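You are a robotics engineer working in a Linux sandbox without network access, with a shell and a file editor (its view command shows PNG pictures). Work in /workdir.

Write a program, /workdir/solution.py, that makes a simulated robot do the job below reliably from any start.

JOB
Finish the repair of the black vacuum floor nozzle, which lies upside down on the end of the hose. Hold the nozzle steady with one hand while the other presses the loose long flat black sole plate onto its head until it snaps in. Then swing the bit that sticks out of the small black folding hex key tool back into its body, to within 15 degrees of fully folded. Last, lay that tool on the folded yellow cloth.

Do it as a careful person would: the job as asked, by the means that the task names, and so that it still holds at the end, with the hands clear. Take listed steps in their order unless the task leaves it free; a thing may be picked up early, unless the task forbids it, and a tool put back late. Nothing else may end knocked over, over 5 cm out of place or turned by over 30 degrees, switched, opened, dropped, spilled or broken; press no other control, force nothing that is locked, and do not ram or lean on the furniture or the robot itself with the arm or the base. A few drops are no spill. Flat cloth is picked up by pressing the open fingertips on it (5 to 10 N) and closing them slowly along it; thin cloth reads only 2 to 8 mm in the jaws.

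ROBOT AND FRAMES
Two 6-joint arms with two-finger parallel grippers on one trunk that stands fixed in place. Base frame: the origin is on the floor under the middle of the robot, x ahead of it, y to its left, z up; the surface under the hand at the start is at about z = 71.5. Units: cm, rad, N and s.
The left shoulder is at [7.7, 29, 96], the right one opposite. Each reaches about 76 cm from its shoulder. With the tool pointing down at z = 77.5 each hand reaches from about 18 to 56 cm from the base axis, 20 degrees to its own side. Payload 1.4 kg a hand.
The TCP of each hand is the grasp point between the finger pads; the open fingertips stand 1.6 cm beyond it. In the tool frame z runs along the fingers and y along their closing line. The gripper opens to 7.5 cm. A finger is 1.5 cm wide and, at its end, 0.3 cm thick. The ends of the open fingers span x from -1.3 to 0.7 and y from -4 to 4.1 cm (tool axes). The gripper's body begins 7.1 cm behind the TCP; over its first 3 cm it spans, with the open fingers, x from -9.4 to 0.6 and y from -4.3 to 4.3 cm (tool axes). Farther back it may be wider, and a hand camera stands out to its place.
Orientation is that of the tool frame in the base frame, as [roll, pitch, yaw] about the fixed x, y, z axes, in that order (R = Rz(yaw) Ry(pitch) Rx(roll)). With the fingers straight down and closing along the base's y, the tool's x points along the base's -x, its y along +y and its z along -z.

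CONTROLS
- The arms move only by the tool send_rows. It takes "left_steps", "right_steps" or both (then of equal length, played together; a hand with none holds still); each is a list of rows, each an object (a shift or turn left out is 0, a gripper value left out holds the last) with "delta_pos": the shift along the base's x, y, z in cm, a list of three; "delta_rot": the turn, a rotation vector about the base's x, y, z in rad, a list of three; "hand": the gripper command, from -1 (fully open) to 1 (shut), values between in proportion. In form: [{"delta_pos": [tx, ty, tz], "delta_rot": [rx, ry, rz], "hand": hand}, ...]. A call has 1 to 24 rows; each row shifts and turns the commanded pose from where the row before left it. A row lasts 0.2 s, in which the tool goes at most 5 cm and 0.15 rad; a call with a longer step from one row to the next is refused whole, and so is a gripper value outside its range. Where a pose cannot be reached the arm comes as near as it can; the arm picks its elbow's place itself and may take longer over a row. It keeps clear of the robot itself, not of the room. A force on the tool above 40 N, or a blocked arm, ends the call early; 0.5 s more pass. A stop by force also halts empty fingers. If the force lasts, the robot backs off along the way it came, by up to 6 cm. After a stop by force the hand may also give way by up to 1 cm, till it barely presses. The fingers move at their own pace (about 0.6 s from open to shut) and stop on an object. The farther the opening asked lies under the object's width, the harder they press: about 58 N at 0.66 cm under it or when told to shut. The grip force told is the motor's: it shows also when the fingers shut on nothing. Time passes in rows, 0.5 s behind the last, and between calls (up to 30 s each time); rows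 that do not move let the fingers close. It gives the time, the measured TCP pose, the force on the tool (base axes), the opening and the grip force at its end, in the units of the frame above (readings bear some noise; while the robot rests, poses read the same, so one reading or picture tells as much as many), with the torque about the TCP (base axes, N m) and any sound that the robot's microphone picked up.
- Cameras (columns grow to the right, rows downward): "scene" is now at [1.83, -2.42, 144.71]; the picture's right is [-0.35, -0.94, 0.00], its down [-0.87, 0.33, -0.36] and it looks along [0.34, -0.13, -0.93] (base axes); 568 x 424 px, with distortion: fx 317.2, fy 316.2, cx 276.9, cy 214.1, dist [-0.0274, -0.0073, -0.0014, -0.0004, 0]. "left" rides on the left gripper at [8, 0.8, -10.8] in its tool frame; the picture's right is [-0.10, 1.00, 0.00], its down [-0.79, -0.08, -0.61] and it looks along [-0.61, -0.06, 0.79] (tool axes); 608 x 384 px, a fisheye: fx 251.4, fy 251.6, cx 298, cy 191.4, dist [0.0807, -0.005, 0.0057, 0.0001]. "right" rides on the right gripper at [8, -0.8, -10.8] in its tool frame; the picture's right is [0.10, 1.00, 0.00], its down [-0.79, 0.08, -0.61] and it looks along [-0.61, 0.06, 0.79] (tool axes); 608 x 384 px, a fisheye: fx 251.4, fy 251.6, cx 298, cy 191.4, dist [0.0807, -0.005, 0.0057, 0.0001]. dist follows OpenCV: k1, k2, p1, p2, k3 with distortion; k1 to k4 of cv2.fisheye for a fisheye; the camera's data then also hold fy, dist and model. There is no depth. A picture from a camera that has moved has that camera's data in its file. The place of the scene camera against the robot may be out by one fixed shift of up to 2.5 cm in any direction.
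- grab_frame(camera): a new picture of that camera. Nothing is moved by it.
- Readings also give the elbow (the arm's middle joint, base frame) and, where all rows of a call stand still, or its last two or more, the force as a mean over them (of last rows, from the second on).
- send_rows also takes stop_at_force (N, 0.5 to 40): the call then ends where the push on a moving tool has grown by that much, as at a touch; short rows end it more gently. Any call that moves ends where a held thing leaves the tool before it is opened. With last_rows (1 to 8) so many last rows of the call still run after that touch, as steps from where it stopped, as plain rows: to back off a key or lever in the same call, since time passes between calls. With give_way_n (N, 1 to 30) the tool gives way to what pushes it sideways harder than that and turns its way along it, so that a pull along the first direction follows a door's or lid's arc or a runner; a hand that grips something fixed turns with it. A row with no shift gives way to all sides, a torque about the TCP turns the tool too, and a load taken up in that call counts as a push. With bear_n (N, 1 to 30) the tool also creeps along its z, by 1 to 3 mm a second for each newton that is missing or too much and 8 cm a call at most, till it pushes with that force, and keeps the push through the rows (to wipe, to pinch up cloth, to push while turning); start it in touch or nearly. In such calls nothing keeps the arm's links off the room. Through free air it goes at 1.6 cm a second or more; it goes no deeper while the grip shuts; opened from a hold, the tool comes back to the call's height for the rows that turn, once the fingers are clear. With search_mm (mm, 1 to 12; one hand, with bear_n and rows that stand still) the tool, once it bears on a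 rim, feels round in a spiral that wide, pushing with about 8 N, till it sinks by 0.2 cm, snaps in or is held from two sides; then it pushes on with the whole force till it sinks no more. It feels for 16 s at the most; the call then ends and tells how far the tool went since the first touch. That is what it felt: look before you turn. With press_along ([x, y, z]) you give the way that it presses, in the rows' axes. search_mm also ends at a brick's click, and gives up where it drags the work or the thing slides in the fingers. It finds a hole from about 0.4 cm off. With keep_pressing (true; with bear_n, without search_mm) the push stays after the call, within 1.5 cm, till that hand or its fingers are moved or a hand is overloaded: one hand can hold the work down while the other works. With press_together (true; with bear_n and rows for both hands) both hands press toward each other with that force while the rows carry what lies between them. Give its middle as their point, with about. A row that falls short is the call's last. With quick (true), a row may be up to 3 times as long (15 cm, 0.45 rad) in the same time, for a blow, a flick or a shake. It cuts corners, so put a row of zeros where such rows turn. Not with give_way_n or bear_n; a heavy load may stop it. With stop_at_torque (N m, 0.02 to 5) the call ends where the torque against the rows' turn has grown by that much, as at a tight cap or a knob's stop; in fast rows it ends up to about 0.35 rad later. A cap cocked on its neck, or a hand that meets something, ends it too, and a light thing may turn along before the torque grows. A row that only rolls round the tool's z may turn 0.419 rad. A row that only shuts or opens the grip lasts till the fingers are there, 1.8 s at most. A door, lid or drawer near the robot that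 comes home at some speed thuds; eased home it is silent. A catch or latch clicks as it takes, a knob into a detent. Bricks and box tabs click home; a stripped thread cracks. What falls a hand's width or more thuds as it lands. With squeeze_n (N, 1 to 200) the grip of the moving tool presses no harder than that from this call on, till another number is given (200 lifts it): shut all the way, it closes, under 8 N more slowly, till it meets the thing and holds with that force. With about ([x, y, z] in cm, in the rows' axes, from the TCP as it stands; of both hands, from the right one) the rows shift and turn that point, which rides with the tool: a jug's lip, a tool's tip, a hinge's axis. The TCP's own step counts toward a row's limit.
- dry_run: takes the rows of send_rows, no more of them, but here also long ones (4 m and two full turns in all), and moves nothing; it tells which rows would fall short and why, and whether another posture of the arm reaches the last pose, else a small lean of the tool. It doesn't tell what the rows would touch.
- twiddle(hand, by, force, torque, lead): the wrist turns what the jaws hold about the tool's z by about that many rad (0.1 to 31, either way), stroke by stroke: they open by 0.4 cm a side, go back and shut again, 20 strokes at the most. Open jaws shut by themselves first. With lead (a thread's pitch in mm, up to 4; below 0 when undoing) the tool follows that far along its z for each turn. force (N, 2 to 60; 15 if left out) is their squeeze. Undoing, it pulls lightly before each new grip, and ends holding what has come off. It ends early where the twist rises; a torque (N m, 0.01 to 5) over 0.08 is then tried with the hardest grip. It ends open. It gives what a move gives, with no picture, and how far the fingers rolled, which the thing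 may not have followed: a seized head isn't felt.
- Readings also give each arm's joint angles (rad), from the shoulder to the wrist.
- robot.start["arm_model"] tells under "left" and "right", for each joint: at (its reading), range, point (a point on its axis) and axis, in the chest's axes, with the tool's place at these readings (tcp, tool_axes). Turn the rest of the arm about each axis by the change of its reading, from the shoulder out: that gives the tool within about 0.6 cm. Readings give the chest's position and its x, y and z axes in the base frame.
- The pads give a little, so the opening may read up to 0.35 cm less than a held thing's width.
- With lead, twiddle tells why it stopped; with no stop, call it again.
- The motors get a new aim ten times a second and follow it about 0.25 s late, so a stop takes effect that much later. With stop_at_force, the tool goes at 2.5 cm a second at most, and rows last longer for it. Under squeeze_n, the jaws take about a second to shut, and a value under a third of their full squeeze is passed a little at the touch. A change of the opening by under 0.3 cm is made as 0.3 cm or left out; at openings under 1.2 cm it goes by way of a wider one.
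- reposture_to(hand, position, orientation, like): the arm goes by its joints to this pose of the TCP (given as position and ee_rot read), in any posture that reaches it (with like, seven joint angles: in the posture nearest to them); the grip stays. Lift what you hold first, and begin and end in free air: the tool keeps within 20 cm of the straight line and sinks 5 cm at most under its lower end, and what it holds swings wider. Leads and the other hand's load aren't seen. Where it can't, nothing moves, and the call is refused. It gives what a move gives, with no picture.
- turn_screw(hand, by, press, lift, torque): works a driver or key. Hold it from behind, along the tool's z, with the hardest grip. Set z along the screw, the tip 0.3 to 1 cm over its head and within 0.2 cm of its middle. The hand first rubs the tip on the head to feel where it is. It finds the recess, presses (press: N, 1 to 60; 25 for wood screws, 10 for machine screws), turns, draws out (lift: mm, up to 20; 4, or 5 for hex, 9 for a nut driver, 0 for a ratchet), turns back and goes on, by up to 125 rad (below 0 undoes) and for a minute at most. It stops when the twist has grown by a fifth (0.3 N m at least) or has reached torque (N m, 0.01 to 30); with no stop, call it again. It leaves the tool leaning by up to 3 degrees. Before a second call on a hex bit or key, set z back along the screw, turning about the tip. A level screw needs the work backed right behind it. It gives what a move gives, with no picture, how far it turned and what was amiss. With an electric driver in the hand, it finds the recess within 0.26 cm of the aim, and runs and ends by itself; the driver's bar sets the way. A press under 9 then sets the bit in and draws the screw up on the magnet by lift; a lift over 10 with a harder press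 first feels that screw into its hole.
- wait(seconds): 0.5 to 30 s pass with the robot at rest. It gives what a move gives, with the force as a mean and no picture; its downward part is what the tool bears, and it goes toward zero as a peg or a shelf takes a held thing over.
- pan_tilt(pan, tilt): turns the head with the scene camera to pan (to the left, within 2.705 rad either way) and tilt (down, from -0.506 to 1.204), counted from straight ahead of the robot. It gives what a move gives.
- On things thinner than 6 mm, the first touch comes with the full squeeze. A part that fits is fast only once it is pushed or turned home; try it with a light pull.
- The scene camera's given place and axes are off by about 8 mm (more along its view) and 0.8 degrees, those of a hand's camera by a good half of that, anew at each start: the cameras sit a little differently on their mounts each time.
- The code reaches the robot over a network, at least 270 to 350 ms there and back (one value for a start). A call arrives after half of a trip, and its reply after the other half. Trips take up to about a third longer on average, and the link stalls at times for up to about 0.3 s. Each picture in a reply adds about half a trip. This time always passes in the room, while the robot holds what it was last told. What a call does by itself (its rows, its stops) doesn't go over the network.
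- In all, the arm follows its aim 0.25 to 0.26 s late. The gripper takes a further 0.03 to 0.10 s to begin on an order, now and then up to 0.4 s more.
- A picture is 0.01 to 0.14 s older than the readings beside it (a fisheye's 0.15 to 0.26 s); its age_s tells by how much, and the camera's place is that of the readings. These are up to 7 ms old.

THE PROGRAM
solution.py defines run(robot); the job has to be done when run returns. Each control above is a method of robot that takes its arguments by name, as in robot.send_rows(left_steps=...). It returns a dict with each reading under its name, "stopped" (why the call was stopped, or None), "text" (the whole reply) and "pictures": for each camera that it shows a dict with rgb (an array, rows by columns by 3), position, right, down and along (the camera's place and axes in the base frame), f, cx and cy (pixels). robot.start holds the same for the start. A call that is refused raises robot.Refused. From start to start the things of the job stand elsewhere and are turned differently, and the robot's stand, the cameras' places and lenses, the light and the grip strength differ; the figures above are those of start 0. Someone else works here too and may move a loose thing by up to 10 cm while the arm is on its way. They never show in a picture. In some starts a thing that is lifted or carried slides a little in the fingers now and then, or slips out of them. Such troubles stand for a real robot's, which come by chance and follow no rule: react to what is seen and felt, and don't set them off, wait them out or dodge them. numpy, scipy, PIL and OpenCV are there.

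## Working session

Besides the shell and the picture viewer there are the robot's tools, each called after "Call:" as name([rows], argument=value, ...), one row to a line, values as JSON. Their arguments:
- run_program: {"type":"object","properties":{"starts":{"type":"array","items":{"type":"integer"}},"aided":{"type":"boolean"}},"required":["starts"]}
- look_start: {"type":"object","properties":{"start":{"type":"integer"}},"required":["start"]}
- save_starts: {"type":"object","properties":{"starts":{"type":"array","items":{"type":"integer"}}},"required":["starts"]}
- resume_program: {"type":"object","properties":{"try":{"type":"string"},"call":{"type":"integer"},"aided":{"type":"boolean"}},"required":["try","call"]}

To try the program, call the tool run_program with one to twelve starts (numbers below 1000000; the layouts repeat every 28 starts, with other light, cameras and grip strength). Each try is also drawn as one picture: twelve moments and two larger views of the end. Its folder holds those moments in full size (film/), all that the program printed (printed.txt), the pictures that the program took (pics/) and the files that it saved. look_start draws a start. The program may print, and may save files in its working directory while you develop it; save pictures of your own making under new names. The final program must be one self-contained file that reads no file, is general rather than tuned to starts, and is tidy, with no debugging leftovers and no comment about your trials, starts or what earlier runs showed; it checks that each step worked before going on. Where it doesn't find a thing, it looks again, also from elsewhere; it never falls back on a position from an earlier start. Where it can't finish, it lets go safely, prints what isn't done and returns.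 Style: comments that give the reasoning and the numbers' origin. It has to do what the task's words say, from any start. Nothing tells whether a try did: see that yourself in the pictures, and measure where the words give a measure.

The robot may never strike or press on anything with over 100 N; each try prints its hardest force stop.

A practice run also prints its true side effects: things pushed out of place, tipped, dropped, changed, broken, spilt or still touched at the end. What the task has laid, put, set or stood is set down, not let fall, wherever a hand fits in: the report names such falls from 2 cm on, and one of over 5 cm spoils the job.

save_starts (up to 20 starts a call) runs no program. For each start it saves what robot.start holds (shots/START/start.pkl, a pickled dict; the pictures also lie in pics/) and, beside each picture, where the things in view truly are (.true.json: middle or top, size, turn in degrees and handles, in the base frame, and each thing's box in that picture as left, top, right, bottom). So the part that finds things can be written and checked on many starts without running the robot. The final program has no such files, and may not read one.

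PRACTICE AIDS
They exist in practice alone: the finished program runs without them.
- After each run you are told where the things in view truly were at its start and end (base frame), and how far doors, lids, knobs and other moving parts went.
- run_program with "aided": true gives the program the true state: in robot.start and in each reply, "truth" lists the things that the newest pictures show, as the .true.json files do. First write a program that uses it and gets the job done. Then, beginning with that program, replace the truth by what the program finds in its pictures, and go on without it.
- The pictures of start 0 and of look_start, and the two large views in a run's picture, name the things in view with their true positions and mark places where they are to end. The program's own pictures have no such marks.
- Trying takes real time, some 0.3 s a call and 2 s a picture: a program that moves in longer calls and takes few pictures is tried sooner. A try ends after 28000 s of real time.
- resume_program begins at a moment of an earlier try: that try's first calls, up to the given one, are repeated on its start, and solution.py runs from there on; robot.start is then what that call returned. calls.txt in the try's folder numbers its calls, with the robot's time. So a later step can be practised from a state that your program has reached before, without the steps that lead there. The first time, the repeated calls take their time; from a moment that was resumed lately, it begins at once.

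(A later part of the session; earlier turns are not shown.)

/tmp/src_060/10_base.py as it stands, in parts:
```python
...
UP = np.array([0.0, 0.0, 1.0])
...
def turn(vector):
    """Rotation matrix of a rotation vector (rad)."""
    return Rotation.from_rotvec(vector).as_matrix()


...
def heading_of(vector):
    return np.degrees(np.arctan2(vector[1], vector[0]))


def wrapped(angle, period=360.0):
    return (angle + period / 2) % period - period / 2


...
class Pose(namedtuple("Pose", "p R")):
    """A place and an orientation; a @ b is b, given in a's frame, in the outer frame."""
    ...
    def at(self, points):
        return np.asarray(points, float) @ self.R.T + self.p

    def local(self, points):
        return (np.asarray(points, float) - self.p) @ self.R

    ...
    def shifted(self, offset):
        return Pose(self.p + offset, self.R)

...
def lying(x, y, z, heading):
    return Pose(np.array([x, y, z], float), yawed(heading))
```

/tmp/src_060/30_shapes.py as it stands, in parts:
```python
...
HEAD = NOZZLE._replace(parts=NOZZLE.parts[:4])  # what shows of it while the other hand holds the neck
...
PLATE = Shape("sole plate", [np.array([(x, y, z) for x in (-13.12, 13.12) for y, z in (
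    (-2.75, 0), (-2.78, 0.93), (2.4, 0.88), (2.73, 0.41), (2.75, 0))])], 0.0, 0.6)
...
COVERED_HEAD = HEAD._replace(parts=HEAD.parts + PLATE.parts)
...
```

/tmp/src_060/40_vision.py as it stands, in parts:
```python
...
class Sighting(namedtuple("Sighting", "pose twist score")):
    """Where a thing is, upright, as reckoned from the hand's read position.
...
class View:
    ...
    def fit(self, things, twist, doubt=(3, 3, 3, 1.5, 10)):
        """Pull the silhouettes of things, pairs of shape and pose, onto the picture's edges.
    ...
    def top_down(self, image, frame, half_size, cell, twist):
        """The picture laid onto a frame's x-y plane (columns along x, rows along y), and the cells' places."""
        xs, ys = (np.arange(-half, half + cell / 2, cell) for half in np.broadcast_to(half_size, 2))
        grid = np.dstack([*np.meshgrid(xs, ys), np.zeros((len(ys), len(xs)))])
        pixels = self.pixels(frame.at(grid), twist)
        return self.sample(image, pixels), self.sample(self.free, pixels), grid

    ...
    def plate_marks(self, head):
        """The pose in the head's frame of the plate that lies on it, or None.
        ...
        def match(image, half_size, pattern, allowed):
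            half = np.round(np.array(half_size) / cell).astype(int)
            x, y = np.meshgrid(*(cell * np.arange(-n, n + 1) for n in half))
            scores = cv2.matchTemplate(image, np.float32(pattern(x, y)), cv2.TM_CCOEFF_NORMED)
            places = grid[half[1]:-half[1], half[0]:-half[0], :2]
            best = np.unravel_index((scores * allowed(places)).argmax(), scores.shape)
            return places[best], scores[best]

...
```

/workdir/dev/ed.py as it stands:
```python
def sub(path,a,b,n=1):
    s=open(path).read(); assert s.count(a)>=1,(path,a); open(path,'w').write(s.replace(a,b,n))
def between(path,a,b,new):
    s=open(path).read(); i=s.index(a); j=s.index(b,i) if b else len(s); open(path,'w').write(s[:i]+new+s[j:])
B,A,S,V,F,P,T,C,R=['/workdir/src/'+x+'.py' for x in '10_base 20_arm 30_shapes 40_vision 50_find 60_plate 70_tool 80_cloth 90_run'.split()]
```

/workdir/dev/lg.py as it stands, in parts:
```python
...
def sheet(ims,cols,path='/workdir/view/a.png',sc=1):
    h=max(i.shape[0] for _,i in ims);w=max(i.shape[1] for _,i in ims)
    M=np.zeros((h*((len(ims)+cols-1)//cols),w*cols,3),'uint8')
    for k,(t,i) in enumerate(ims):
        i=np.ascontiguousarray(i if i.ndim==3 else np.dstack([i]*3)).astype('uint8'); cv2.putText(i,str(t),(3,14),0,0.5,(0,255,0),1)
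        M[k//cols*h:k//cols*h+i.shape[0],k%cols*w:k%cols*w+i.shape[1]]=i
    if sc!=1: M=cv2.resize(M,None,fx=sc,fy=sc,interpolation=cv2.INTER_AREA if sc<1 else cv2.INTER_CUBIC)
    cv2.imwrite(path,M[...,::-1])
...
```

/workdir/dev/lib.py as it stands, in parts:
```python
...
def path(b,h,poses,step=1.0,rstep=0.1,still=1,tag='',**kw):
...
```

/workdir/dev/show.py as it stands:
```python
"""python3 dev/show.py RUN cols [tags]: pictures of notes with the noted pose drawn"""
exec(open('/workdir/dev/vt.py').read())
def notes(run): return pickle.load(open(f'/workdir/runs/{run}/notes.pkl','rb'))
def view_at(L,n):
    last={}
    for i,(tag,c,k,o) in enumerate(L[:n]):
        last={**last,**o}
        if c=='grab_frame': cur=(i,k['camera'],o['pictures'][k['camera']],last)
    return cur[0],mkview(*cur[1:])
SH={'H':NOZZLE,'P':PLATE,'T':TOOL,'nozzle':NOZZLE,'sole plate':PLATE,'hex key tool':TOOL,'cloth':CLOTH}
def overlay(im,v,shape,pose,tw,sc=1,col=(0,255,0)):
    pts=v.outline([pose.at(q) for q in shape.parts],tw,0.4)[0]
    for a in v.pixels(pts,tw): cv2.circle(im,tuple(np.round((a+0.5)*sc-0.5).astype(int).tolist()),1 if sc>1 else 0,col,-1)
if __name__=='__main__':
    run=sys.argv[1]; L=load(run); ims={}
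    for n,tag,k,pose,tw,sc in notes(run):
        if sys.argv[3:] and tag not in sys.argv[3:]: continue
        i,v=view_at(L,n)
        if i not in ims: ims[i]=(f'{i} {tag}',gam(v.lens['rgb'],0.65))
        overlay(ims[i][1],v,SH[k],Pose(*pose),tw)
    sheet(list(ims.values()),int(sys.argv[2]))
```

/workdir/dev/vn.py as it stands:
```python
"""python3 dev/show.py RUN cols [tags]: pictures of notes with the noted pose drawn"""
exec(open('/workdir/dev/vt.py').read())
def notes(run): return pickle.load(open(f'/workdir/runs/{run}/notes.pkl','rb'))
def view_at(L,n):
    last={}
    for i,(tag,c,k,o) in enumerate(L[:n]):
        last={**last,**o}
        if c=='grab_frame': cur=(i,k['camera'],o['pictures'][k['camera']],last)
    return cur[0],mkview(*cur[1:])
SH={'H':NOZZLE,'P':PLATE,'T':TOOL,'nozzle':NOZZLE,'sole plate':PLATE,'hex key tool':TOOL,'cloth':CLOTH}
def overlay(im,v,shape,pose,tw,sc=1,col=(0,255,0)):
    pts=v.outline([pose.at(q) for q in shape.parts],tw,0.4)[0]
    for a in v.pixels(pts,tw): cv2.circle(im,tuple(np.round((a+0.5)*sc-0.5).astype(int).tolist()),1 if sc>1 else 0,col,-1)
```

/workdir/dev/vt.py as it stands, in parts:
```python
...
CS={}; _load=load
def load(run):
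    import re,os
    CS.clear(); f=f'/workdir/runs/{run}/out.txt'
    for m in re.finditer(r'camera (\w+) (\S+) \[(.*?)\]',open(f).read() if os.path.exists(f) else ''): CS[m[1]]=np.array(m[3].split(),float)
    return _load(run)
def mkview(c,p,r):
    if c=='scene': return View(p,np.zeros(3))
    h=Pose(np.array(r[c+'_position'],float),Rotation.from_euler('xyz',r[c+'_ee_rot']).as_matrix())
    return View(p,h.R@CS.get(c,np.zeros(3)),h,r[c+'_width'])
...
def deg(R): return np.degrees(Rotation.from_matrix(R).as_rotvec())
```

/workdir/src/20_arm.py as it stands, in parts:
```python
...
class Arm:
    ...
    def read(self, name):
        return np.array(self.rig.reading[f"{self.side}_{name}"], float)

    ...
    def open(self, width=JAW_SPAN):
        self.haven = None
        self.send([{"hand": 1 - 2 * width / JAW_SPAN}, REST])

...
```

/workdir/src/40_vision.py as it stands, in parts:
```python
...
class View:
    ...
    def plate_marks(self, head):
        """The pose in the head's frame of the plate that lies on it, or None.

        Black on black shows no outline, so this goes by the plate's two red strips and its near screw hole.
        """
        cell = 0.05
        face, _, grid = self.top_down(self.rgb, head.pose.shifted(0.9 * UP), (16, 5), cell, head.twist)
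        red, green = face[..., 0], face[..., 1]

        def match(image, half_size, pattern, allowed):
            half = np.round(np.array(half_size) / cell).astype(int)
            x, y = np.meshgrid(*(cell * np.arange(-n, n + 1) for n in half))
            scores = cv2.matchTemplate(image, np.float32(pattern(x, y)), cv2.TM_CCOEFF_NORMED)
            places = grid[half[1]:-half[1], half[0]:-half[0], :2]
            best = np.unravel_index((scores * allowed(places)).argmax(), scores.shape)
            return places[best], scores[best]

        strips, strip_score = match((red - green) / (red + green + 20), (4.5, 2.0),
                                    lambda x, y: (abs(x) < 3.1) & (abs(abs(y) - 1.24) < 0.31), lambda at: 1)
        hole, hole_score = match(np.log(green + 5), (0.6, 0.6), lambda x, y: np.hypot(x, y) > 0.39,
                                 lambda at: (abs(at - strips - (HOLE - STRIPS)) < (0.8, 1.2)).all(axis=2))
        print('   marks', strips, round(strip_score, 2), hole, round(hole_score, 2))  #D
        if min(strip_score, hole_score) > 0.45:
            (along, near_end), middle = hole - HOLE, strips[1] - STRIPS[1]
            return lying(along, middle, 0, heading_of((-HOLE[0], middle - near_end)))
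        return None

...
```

View /workdir/view/a.png

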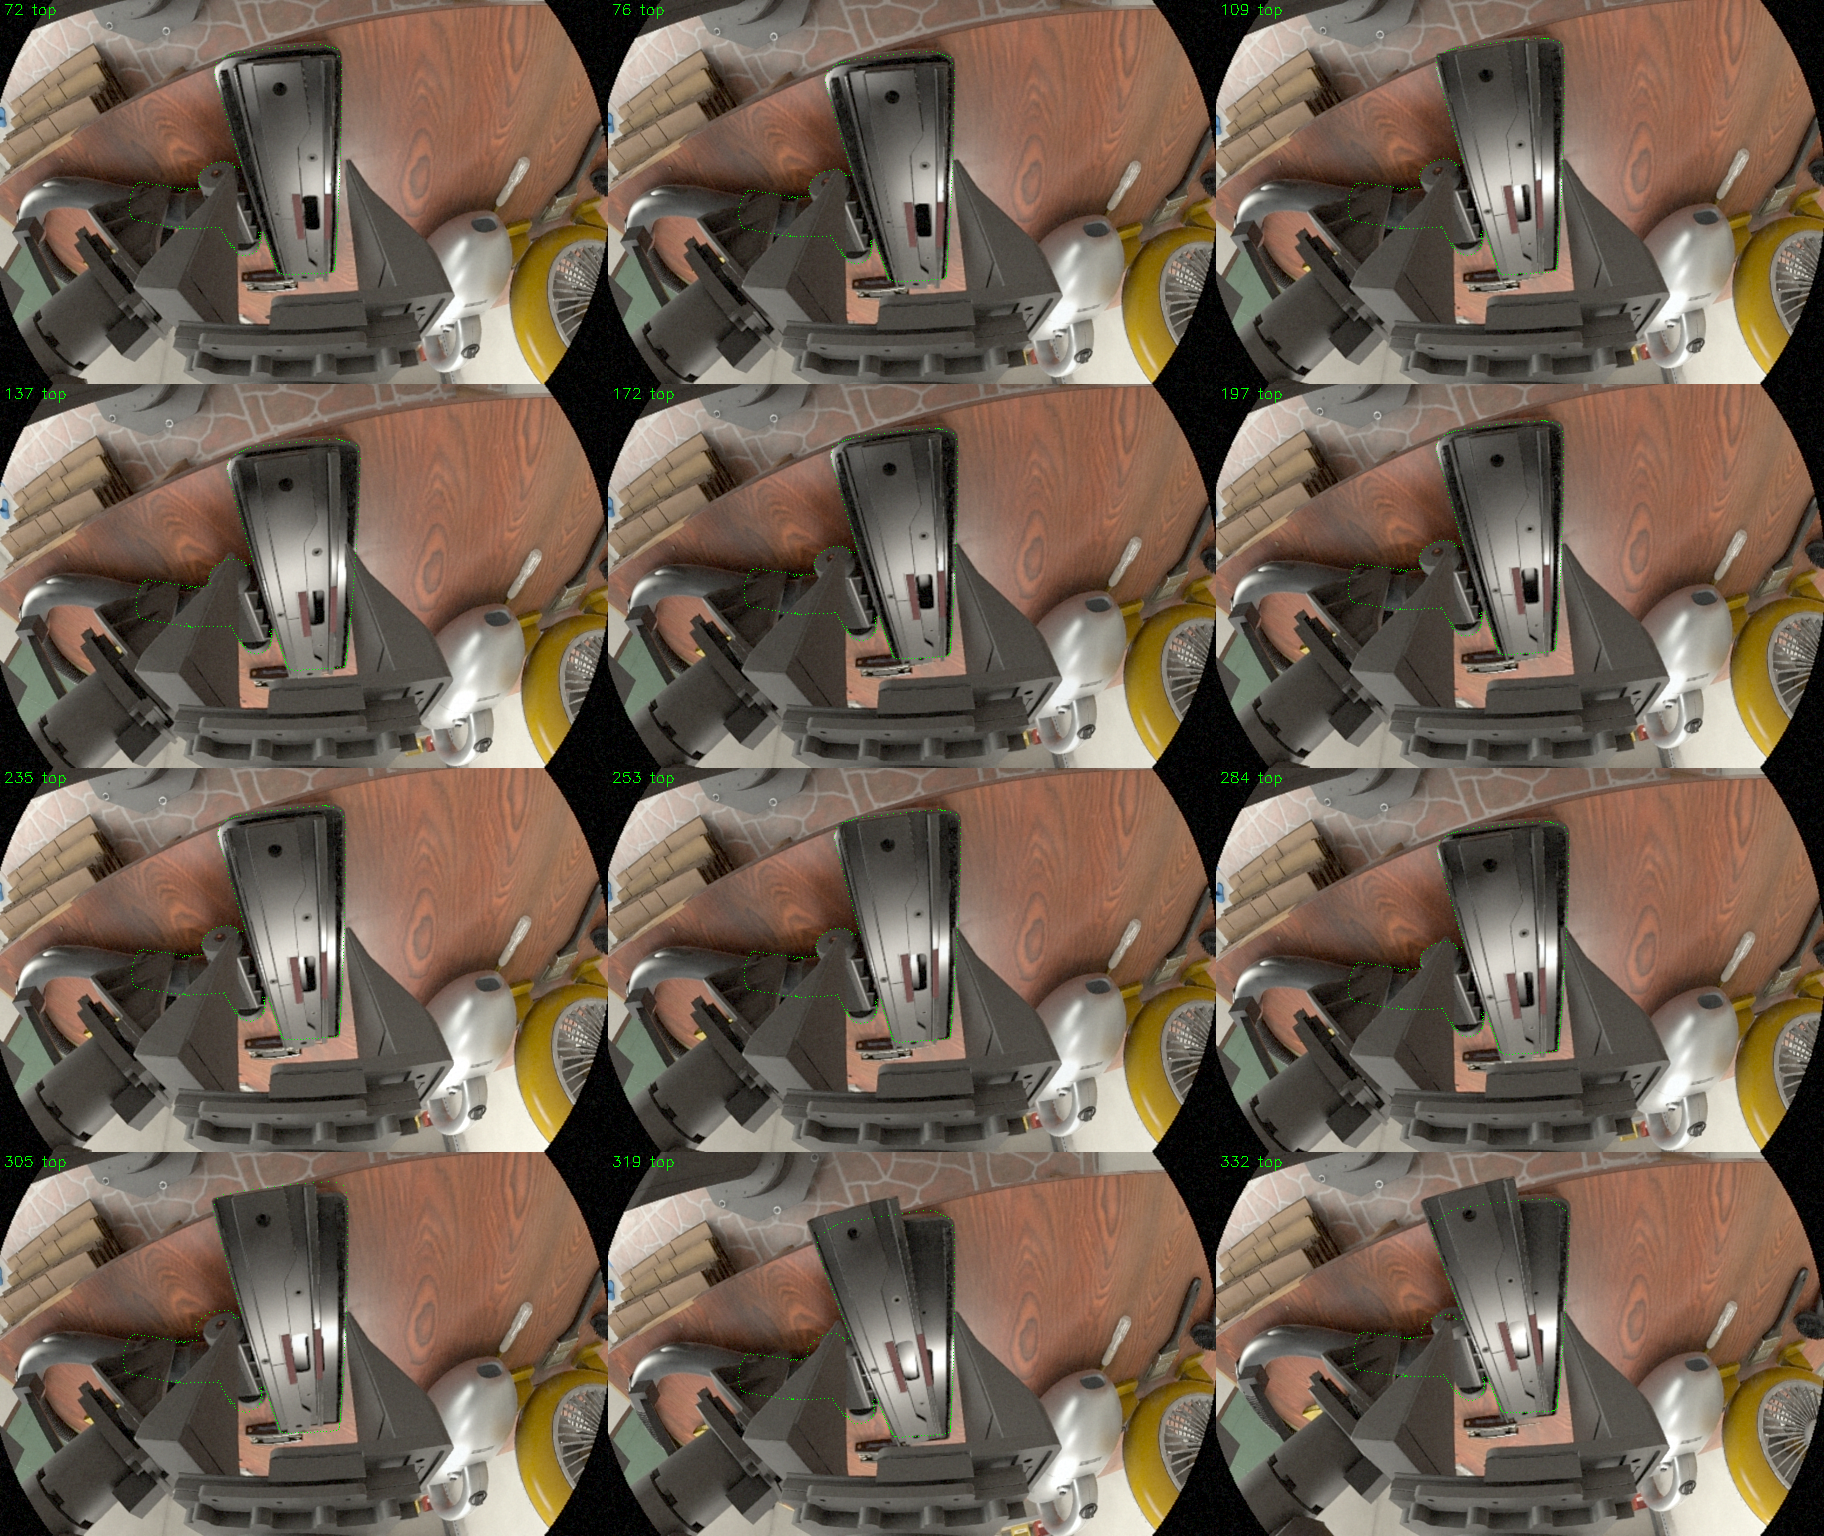

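```bash
cd /workdir && cat > dev/top2.py <<'EOF'
exec(open('/workdir/dev/vn.py').read())
import builtins,os
P_=builtins.print
def print(*a,**k): pass
D=[]
if not os.path.exists('/tmp/top2.pkl'):
  for d in sorted(glob.glob('/workdir/runs/0[456]*')):
    run=d.split('/')[-1]
    if run[:3] not in('041','058','060','062'): continue
    L=load(run); base=None; last=None
    for n,tag,k,pose,tw,sc in notes(run):
        if k!='nozzle': continue
        if tag=='bare': base=last=Sighting(Pose(*pose),tw,sc)
        if tag=='top' and base:
            i,v=view_at(L,n); o=L[i][3]; p=tru(o,'nozzle sole plate'); h=tru(o,'nozzle head')
            if p and h and 'axis' in h:
                H=lying(*h['centre'][:2],74.1,heading_of(h['axis'])); t=H.local(np.array(p['centre'])-(0,0,.5))
                hd=wrapped((heading_of(p['axis']) if 'axis' in p else p['yaw']+79)-H.heading,180)
                r={}
                for x in L[:i+1]: r.update({a:b for a,b in x[3].items() if a.startswith('left')})
                D.append((run,i,o['pictures']['left'],r,dict(CS),(tuple(base.pose),base.twist),(tuple(last.pose),last.twist),np.r_[t,hd],tuple(H)))
            last=Sighting(Pose(*pose),tw,sc)
  pickle.dump(D,open('/tmp/top2.pkl','wb'))
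D=pickle.load(open('/tmp/top2.pkl','rb'))
def S(x): return Sighting(Pose(*x[0]),x[1],1)
def covered(off):
    return HEAD._replace(parts=HEAD.parts+[off.at(PLATE.parts[0])])
def meas(v,h,doubt,passes):
    off=lying(0,0,0,0); h0=h
    for k in range(passes):
        roll=0
        if k and abs(off.p[1])>0.3: off=Pose(off.p+0.2*UP,off.R@turn([np.sign(off.p[1])*np.radians(7),0,0]))
        h,=v.fit([(covered(off),h0.pose)],h0.twist,doubt=doubt)
        off=v.plate_marks(h)
        if not off: return h,None
    return h,off
VAR={'chain':(6,(3,3,3,1.5,10),1),'base':(5,(3,3,3,1.5,10),1),'base2':(5,(3,3,3,1.5,10),2),'tight':(5,(1,1,1,.3,3),1),'tight2':(5,(1,1,1,.3,3),2),'tight3':(5,(1,1,1,.3,3),3),'vt2':(5,(.4,.4,.4,.15,2),2)}
def job(d):
    CS.clear(); CS.update(d[4]); v=mkview('left',d[2],d[3]); out={}
    for name,(j,doubt,passes) in VAR.items():
        h,off=meas(v,S(d[j]),doubt,passes)
        out[name]=np.r_[(np.r_[off.p[:2],off.heading]-d[7][[0,1,3]]) if off else [np.nan]*3, h.pose.p[2]-S(d[5]).pose.p[2],h.score]
    return out
if __name__=='__main__':
    from multiprocessing import Pool
    R=Pool(8).map(job,D); T=np.array([d[7] for d in D]); np.set_printoptions(precision=2,suppress=True,linewidth=220)
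    far=(abs(T[:,0])>0.3)|(abs(T[:,1])>0.3)
    for name in VAR:
        E=np.array([r[name] for r in R])
        for lab,m in(('near',~far),('far',far)): P_(name,lab,m.sum(),'nan',np.isnan(E[m,0]).sum(),'mean',np.nanmean(E[m],0),'sd',np.nanstd(E[m],0),'max',np.nanmax(abs(E[m]),0))
    for d,r in zip(D,R):
        if abs(d[7][0])>0.8 or abs(d[7][1])>0.65: P_(d[0],d[1],d[7],*[r[n][:4] for n in('chain','base2','tight2','vt2')])
EOF
nproc; time python3 dev/top2.py
```

```text
2
chain near 73 nan 0 mean [ 0.01 -0.06  0.05  0.22  0.84] sd [0.08 0.06 0.34 0.36 0.08] max [0.21 0.19 0.89 1.04 0.97]
chain far 76 nan 1 mean [ 0.1  -0.03 -0.49  0.41  0.76] sd [0.27 0.16 2.04 0.76 0.1 ] max [0.83 0.65 9.36 2.39 0.94]
base near 73 nan 0 mean [ 0.01 -0.06  0.04  0.21  0.84] sd [0.07 0.06 0.34 0.36 0.08] max [0.2  0.18 0.88 1.04 0.97]
base far 76 nan 2 mean [ 0.1  -0.04 -0.54  0.42  0.75] sd [0.25 0.15 2.3  0.77 0.11] max [ 0.82  0.65 10.36  2.48  0.94]
base2 near 73 nan 0 mean [ 0.01 -0.06  0.04  0.21  0.85] sd [0.08 0.06 0.33 0.36 0.07] max [0.2  0.18 0.85 1.04 0.97]
base2 far 76 nan 5 mean [ 0.13 -0.07 -0.    0.24  0.75] sd [0.28 0.11 0.58 0.7  0.12] max [1.56 0.55 2.86 2.48 0.95]
tight near 73 nan 0 mean [ 0.05 -0.07  0.06  0.15  0.83] sd [0.08 0.06 0.34 0.29 0.08] max [0.33 0.19 0.89 0.65 0.96]
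tight far 76 nan 1 mean [ 0.22 -0.06 -0.01  0.11  0.74] sd [0.21 0.06 1.07 0.29 0.12] max [0.82 0.21 8.64 0.66 0.94]
tight2 near 73 nan 0 mean [ 0.05 -0.07  0.06  0.15  0.84] sd [0.08 0.06 0.34 0.29 0.08] max [0.33 0.19 0.89 0.65 0.96]
tight2 far 76 nan 2 mean [ 0.24 -0.07 -0.02  0.1   0.77] sd [0.2  0.06 1.08 0.33 0.1 ] max [0.87 0.22 8.64 0.74 0.95]
tight3 near 73 nan 0 mean [ 0.05 -0.07  0.06  0.15  0.84] sd [0.08 0.06 0.34 0.29 0.08] max [0.33 0.19 0.89 0.65 0.96]
tight3 far 76 nan 2 mean [ 0.25 -0.08  0.02  0.09  0.76] sd [0.22 0.06 1.1  0.34 0.1 ] max [0.87 0.25 8.64 0.8  0.95]
vt2 near 73 nan 0 mean [ 0.09 -0.06  0.1   0.05  0.79] sd [0.08 0.07 0.38 0.15 0.08] max [0.25 0.19 1.37 0.29 0.93]
vt2 far 76 nan 3 mean [ 0.28 -0.07  0.02  0.02  0.72] sd [0.18 0.07 1.1  0.16 0.1 ] max [0.82 0.22 8.64 0.32 0.95]
060_start5001 73 [-1.25  0.12 -0.2  -0.01] [ 0.15 -0.02  0.4   0.06] [0.05 0.03 0.4  0.07] [0.1  0.03 0.4  0.05] [ 0.2   0.03  0.4  -0.01]
060_start5001 91 [-1.42 -0.13 -0.2  -0.01] [ 0.22 -0.12 -0.09  0.12] [ 0.17 -0.02 -0.09  0.19] [ 0.12 -0.02 -0.09  0.16] [ 0.17 -0.02  0.15  0.08]
060_start5001 152 [-0.02  0.86  0.2  -0.01] [ 0.17 -0.21 -0.09  0.24] [ 0.17 -0.26 -0.33  0.31] [ 0.22 -0.21 -0.33  0.27] [ 0.32 -0.21 -0.09  0.1 ]
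060_start5007 161 [ 1.    0.04 -0.2  -0.8 ] [ 0.15 -0.04  0.22  0.05] [ 0.15 -0.04  0.22  0.05] [ 0.2  -0.04  0.22  0.02] [ 0.2  -0.04  0.22  0.  ]
060_start5007 181 [ 1.02 -0.1  -0.2   0.2 ] [-0.02 -0.05 -0.05  0.07] [ 0.08 -0.1  -0.29  0.06] [ 0.13 -0.1  -0.05  0.02] [ 0.18 -0.1  -0.05  0.  ]
060_start5007 357 [-1.68  0.24 -0.2  -0.07] [ 0.18 -0.09 -0.03 -0.02] [ 0.28 -0.09  0.22 -0.03] [ 0.33 -0.09  0.22 -0.03] [ 0.33 -0.09  0.22 -0.03]
060_start5007 412 [-2.36 -0.01 -0.2  -0.07] [ 0.51 -0.19 -0.03 -0.27] [ 0.21 -0.14 -0.03 -0.12] [ 0.36 -0.14 -0.03 -0.14] [ 0.46 -0.14 -0.03 -0.11]
060_start5007 427 [-2.34 -0.12 -0.1   0.13] [ 0.44 -0.08  0.02 -0.03] [ 0.24 -0.03  0.02  0.04] [ 0.29 -0.03  0.02  0.02] [0.29 0.02 0.26 0.01]
060_start5007 514 [-1.76 -0.68  0.2   1.13] [ 0.56 -0.07 -0.98  0.13] [ 0.46 -0.07 -0.5  -0.23] [ 0.41 -0.07 -0.5  -0.18] [ 0.41 -0.07 -0.5  -0.17]
060_start5007 533 [-1.9  -1.2   0.3   3.13] [ 0.55  0.25 -2.98  1.58] [ nan  nan  nan 2.48] [ 0.35 -0.1   0.18 -0.3 ] [ 0.5  -0.05  0.42 -0.2 ]
060_start5007 548 [-2.09 -1.42  0.3   4.67] [ 0.19  0.42 -4.04  2.36] [-1.56 -0.33  1.06 -1.58] [ 0.59 -0.03  0.34 -0.31] [ 0.59 -0.03  0.09 -0.21]
060_start5007 581 [-2.17 -1.36  0.3   3.67] [-0.83  0.36 -9.36  2.33] [ nan  nan  nan 2.28] [ 0.62 -0.09  1.58 -0.38] [ 0.67 -0.09  1.82 -0.21]
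060_start5007 595 [-2.17 -1.36  0.3   3.67] [-0.78  0.41 -9.36  2.39] [  nan   nan   nan -1.38] [  nan   nan   nan -0.23] [ nan  nan  nan -0.1]
060_start5007 610 [-2.17 -1.36  0.3   3.67] [-0.78  0.41 -9.36  2.37] [  nan   nan   nan -1.52] [ 0.77 -0.04 -8.64 -0.11] [ 0.82 -0.04 -8.64 -0.06]
060_start5007 637 [-2.52 -1.46  0.3   3.33] [ nan  nan  nan 2.27] [ nan  nan  nan 2.18] [  nan   nan   nan -0.06] [  nan   nan   nan -0.04]
060_start5012 119 [-0.33  0.76  0.2  -0.82] [ 0.13 -0.06  0.97  0.01] [ 0.13 -0.11  0.97  0.13] [ 0.18 -0.11  0.72  0.07] [ 0.18 -0.11  0.72  0.02]
060_start5012 153 [-0.89 -0.14 -0.2   0.18] [ 0.09 -0.01 -0.28 -0.06] [ 0.14 -0.01 -0.28 -0.08] [ 0.14 -0.01 -0.28 -0.07] [ 0.19 -0.01 -0.28 -0.06]
060_start5019 182 [-0.63  1.45  0.3  -1.94] [ 0.03 -0.65  0.87  2.09] [ 0.03 -0.55  0.63  1.77] [ 0.58 -0.2  -0.1   0.55] [ 0.18 -0.1   0.87  0.22]
062_start10 195 [-0.91 -0.11 -0.2  -0.53] [ 0.06 -0.04  0.19 -0.38] [ 0.11 -0.04  0.19 -0.39] [ 0.16 -0.04  0.19 -0.33] [ 0.36 -0.04  0.19 -0.23]
062_start10 359 [-0.94 -0.7   0.2   0.47] [ 0.69 -0.1  -0.32 -0.16] [ 0.79 -0.2  -0.32 -0.33] [ 0.74 -0.1  -0.32 -0.24] [ 0.74 -0.1  -0.32 -0.14]
062_start4003 184 [-0.91  0.62  0.2  -0.01] [ 0.61 -0.17  0.4   0.64] [ 0.66 -0.22  0.4   0.64] [ 0.66 -0.22  0.4   0.53] [ 0.71 -0.22  0.64  0.21]
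062_start4003 247 [-0.86 -0.02 -0.2  -0.01] [ 0.06 -0.13  0.15  0.64] [ 0.11 -0.18  0.15  0.63] [ 0.16 -0.18  0.15  0.48] [ 0.16 -0.18  0.64  0.2 ]
062_start5007 109 [-0.37 -0.71  0.2  -0.8 ] [0.12 0.01 0.22 0.  ] [ 0.22 -0.04  0.46 -0.07] [ 0.17 -0.04  0.22 -0.08] [ 0.17 -0.04  0.22 -0.06]
062_start5007 284 [-0.1  -0.66  0.2  -0.8 ] [ 0.1   0.01  0.22 -0.01] [ 0.15  0.01  0.22 -0.02] [ 0.2   0.01  0.22 -0.01] [ 0.2   0.01  0.46 -0.03]
062_start5007 305 [-1.02 -1.12  0.2  -0.8 ] [ 0.82  0.27 -0.02  0.55] [ 0.87  0.07 -0.27  0.23] [ 0.87  0.07 -0.27  0.12] [ 0.77  0.02 -0.51  0.06]
062_start5007 319 [-1.72 -1.24  0.3   5.2 ] [ 0.12  0.39 -4.07  2.32] [ 0.02  0.24 -2.37  1.36] [ 0.57 -0.11  0.3  -0.21] [ 0.52 -0.11  0.3  -0.12]
062_start5007 332 [-1.72 -1.24  0.3   5.2 ] [-0.33  0.44 -4.07  2.3 ] [ 0.07  0.19 -2.86  1.36] [ 0.62 -0.06  0.06 -0.08] [ 0.52 -0.06  0.06 -0.05]
062_start5019 183 [ 0.71  0.73  0.2  -0.74] [-0.21 -0.03  0.88  0.97] [-0.16 -0.08  0.88  1.03] [ 0.04 -0.03  0.88  0.74] [ nan  nan  nan 0.01]
062_start5019 332 [-0.07 -0.67  0.2   0.26] [ 0.07  0.02 -0.12  0.79] [ 0.12 -0.03 -0.12  0.78] [ 0.17 -0.03 -0.12  0.68] [ 0.12  0.12 -0.36  0.21]
real	0m39.727s
user	1m13.453s
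sys	0m1.646s
```

```bash
cd /workdir && cat > /tmp/v1.py <<'EOF'
src=open('/workdir/dev/top2.py').read().split("if __name__")[0]; exec(src)
ims=[]
for d in D:
    if d[0]=='060_start5007' and d[1] in(581,595,610,637) or d[0]=='060_start5019' and d[1]==182:
        CS.clear(); CS.update(d[4]); v=mkview('left',d[2],d[3])
        h,=v.fit([(COVERED_HEAD,S(d[5]).pose)],S(d[5]).twist,doubt=(1,1,1,.3,3))
        print=P_; off=v.plate_marks(h); print=lambda *a,**k:None
        face=v.top_down(v.rgb,h.pose.shifted(0.9*UP),(16,5),0.05,h.twist)[0]
        im=gam(v.lens['rgb'],0.65); overlay(im,v,HEAD,h.pose,h.twist)
        ims+=[(str(d[1]),im),('',gam(np.clip(face,0,255).astype('uint8'),0.65))]
sheet(ims,2)
EOF
python3 /tmp/v1.py
```

```text
   marks [-2.15 -0.15] 0.79 [-13.3   -2.55] 0.46
   marks [-2.1  -0.15] 0.79 [-13.6  -2.5] 0.45
   marks [-2.15 -0.15] 0.78 [-13.1   -0.55] 0.45
   marks [-2.4 -0.2] 0.8 [-13.7  -0.5] 0.44
   marks [0.35 2.6 ] 0.77 [-11.9    1.65] 0.9
```

View /workdir/view/a.png

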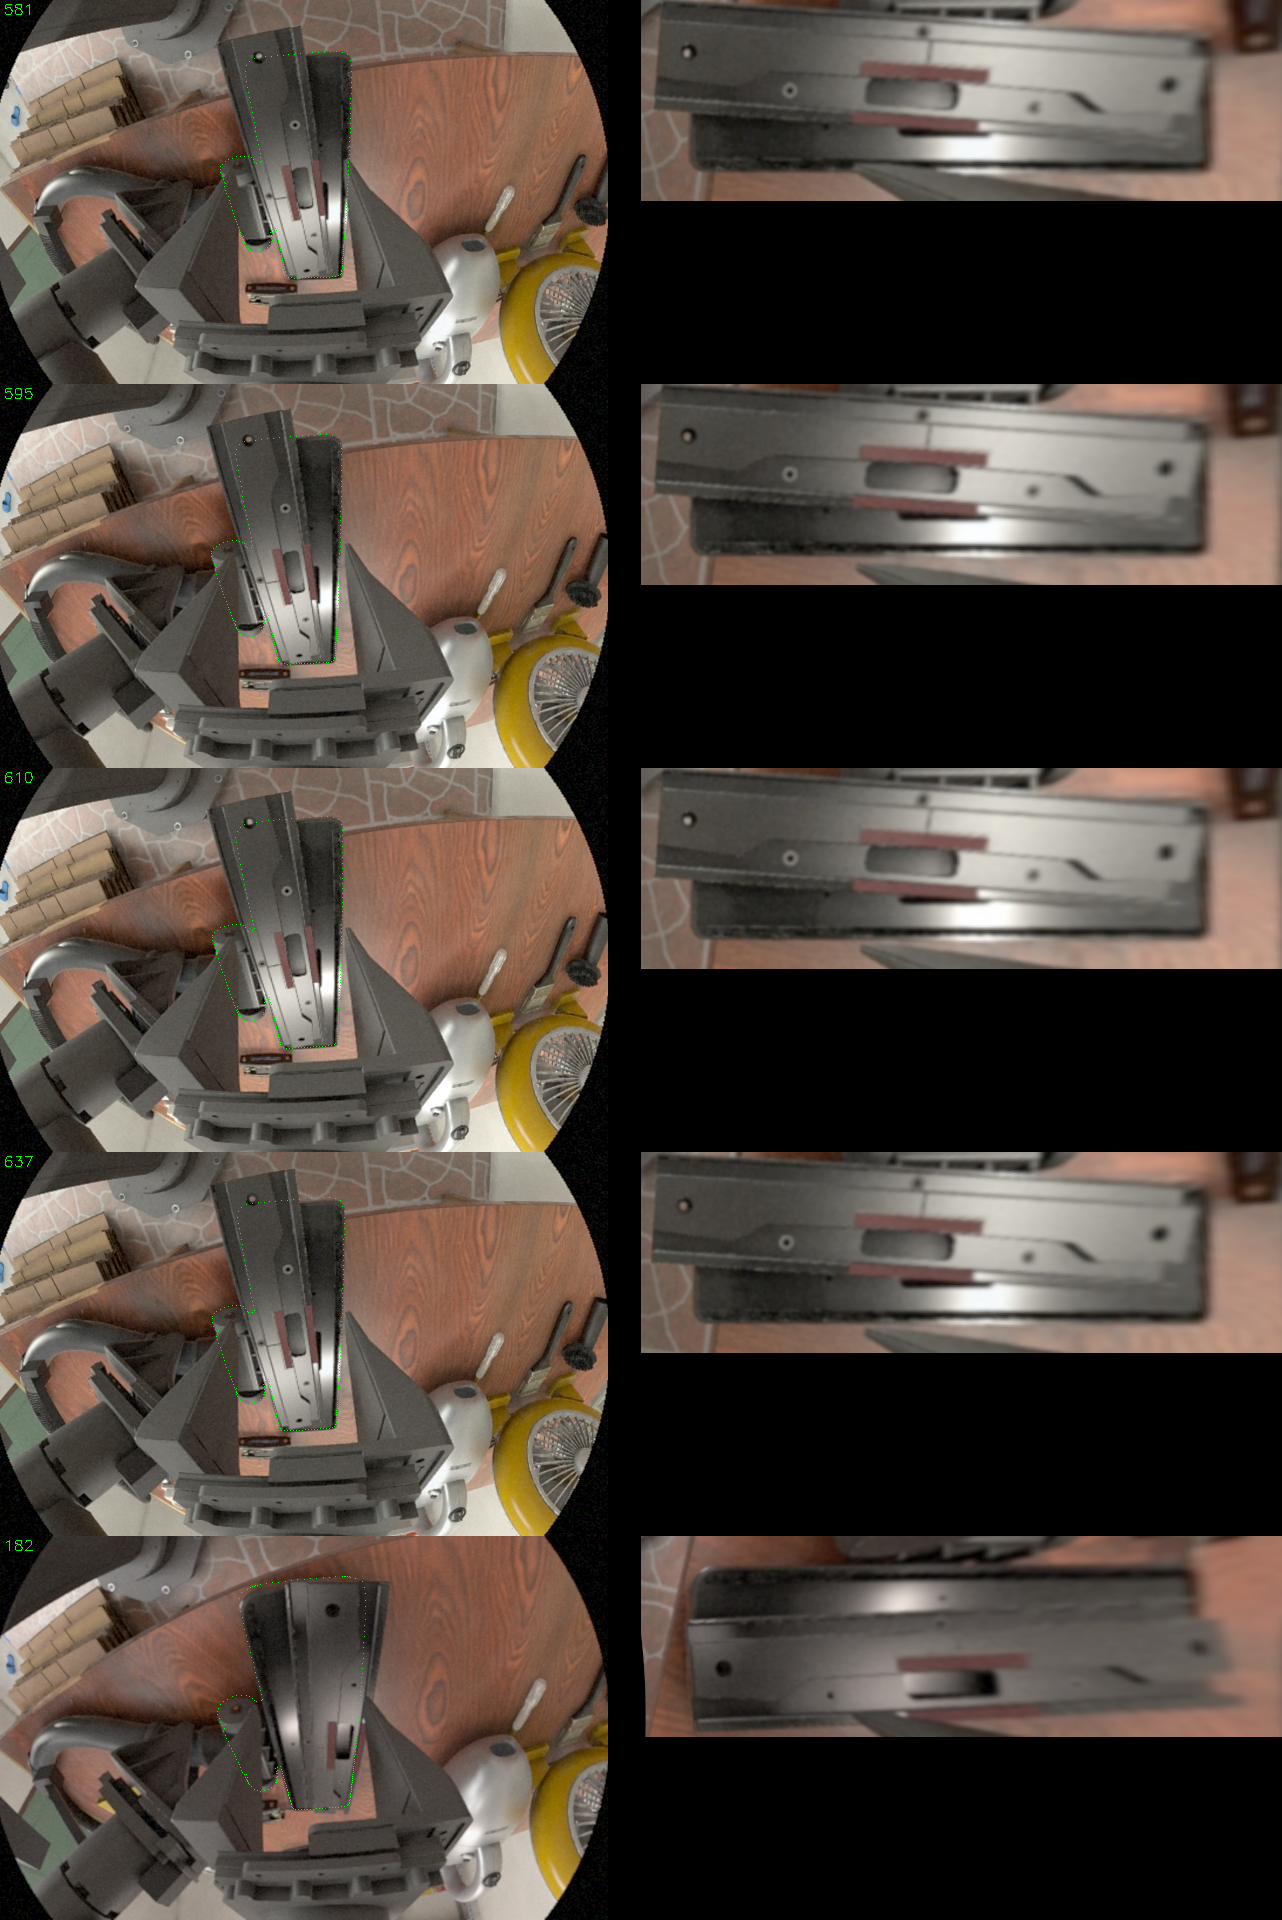

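```bash
cd /workdir && cat > /tmp/e2.py <<'EOF'
exec(open('/workdir/dev/ed.py').read())
sub(V,'''        hole, hole_score = match(np.log(green + 5), (0.6, 0.6), lambda x, y: np.hypot(x, y) > 0.39,
''','''        dull = cv2.morphologyEx(green, cv2.MORPH_OPEN, np.ones((9, 9)))  # past the head's end, light shows through the hole
        hole, hole_score = match(np.log(dull + 5), (0.6, 0.6), lambda x, y: np.hypot(x, y) > 0.39,
''')
EOF
python3 /tmp/e2.py; cat > /tmp/v2.py <<'EOF'
src=open('/workdir/dev/top2.py').read().split("if __name__")[0]; exec(src)
R=[];SC=[]
def print(*a,**k): SC.append((a[2],a[4]))
np.set_printoptions(precision=2,suppress=True,linewidth=220)
for d in D:
    CS.clear(); CS.update(d[4]); v=mkview('left',d[2],d[3])
    h,=v.fit([(COVERED_HEAD,S(d[5]).pose)],S(d[5]).twist,doubt=(1,1,1,.3,3))
    off=v.plate_marks(h); e=np.r_[off.p[:2],off.heading]-d[7][[0,1,3]] if off else np.full(3,np.nan)
    R.append(e)
    if not abs(e[2])<1.2 or SC[-1][1]<0.7 or h.score<0.55: P_(d[0],d[1],d[7],e,SC[-1],round(h.score,2))
R=np.array(R);T=np.array([d[7] for d in D]); far=(abs(T[:,0])>0.3)|(abs(T[:,1])>0.3)
for m in(~far,far): P_(np.nanmean(R[m],0),np.nanstd(R[m],0))
P_(np.percentile(SC,[0,5,50],axis=0))
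inw=(T[:,0]>-0.27)&(T[:,0]<0.35)&(abs(T[:,2])<0.15)
M=R+T[:,[0,1,3]]
P_('in window',inw.sum(),np.percentile(M[inw],[0,5,50,95,100],axis=0))
for m,t in zip(M[~inw],T[~inw]):
    if -0.2<m[0]<0.45 and abs(m[1])<0.32: P_(m,t)
EOF
python3 /tmp/v2.py
```

```text
060_start5007 533 [-1.9  -1.2   0.3   3.13] [ 0.75 -0.   -0.06] (np.float32(0.85), np.float32(0.88)) 0.42
060_start5007 548 [-2.09 -1.42  0.3   4.67] [ 0.64  0.02 -0.15] (np.float32(0.78), np.float32(0.8)) 0.44
060_start5007 581 [-2.17 -1.36  0.3   3.67] [ 0.32 -0.04  0.61] (np.float32(0.79), np.float32(0.74)) 0.52
060_start5007 637 [-2.52 -1.46  0.3   3.33] [0.47 0.01 0.23] (np.float32(0.8), np.float32(0.73)) 0.51
060_start5019 182 [-0.63  1.45  0.3  -1.94] [ 0.48 -0.1  -0.1 ] (np.float32(0.77), np.float32(0.89)) 0.5
062_start5007 305 [-1.02 -1.12  0.2  -0.8 ] [ 0.82  0.17 -0.27] (np.float32(0.9), np.float32(0.87)) 0.48
062_start5007 319 [-1.72 -1.24  0.3   5.2 ] [ 0.37 -0.06  0.06] (np.float32(0.76), np.float32(0.83)) 0.51
062_start5007 332 [-1.72 -1.24  0.3   5.2 ] [ 0.37 -0.06 -0.19] (np.float32(0.75), np.float32(0.88)) 0.54
[ 0.05 -0.07  0.06] [0.08 0.06 0.34]
[ 0.21 -0.06  0.11] [0.19 0.06 0.37]
[[0.75 0.73]
 [0.79 0.8 ]
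 [0.89 0.89]]
in window 71 [[-0.15 -0.2  -0.83]
 [-0.1  -0.15 -0.59]
 [ 0.05 -0.    0.15]
 [ 0.28  0.05  0.88]
 [ 0.4   0.1   1.12]]
[ 0.4  -0.25 -0.34] [ 0.25 -0.17  0.2  -0.01]
[ 0.35 -0.05  0.39] [ 0.33  0.14 -0.2   0.26]
[0.15 0.2  0.15] [ 0.08  0.3   0.3  -0.01]
[ 0.15 -0.   -0.34] [ 0.22 -0.03 -0.2  -0.01]
[-0.2  -0.05 -0.59] [-0.3   0.09 -0.2  -0.8 ]
[ 0.35 -0.2  -0.1 ] [ 0.39 -0.15 -0.2   0.2 ]
[-0.2  -0.1  -0.34] [-0.36  0.01 -0.2  -0.6 ]
[-0.2  -0.25 -0.1 ] [-0.39 -0.22  0.2  -0.53]
[ 0.25  0.15 -0.59] [ 0.09  0.3   0.3  -0.8 ]
[ 0.3   0.2  -0.34] [ 0.09  0.3   0.3  -0.8 ]
```

```bash
cd /workdir && cat > /tmp/v3.py <<'EOF'
exec(open('/workdir/dev/vn.py').read())
np.set_printoptions(precision=2,suppress=True,linewidth=220)
R=[]
for d in sorted(glob.glob('/workdir/runs/0[456]*')):
    run=d.split('/')[-1]
    if run[:3] not in('041','058','060','062'): continue
    N={}
    for n,tag,k,pose,tw,sc in notes(run):
        if k=='nozzle' and tag not in N: N[tag]=(Pose(*pose),tw)
    if 'top' in N:
        t=N['top']; R.append([np.r_[t[0].local(N[a][0].p),t[0].R.T@deg(N[a][1]@t[1].T)] for a in('over','bare')])
R=np.array(R); print(R.mean(0),R.std(0),abs(R).max(0),sep='\n')
EOF
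python3 /tmp/v3.py
```

```text
[[ 0.04 -0.03 -0.46  1.28  0.97 -0.01]
 [ 0.13 -0.05 -0.23  0.53  0.78 -0.03]]
[[0.28 0.33 0.36 0.74 0.88 0.1 ]
 [0.2  0.18 0.53 0.76 0.69 0.11]]
[[0.68 0.79 2.15 3.11 4.67 0.45]
 [0.73 0.68 2.38 2.29 4.   0.57]]
```

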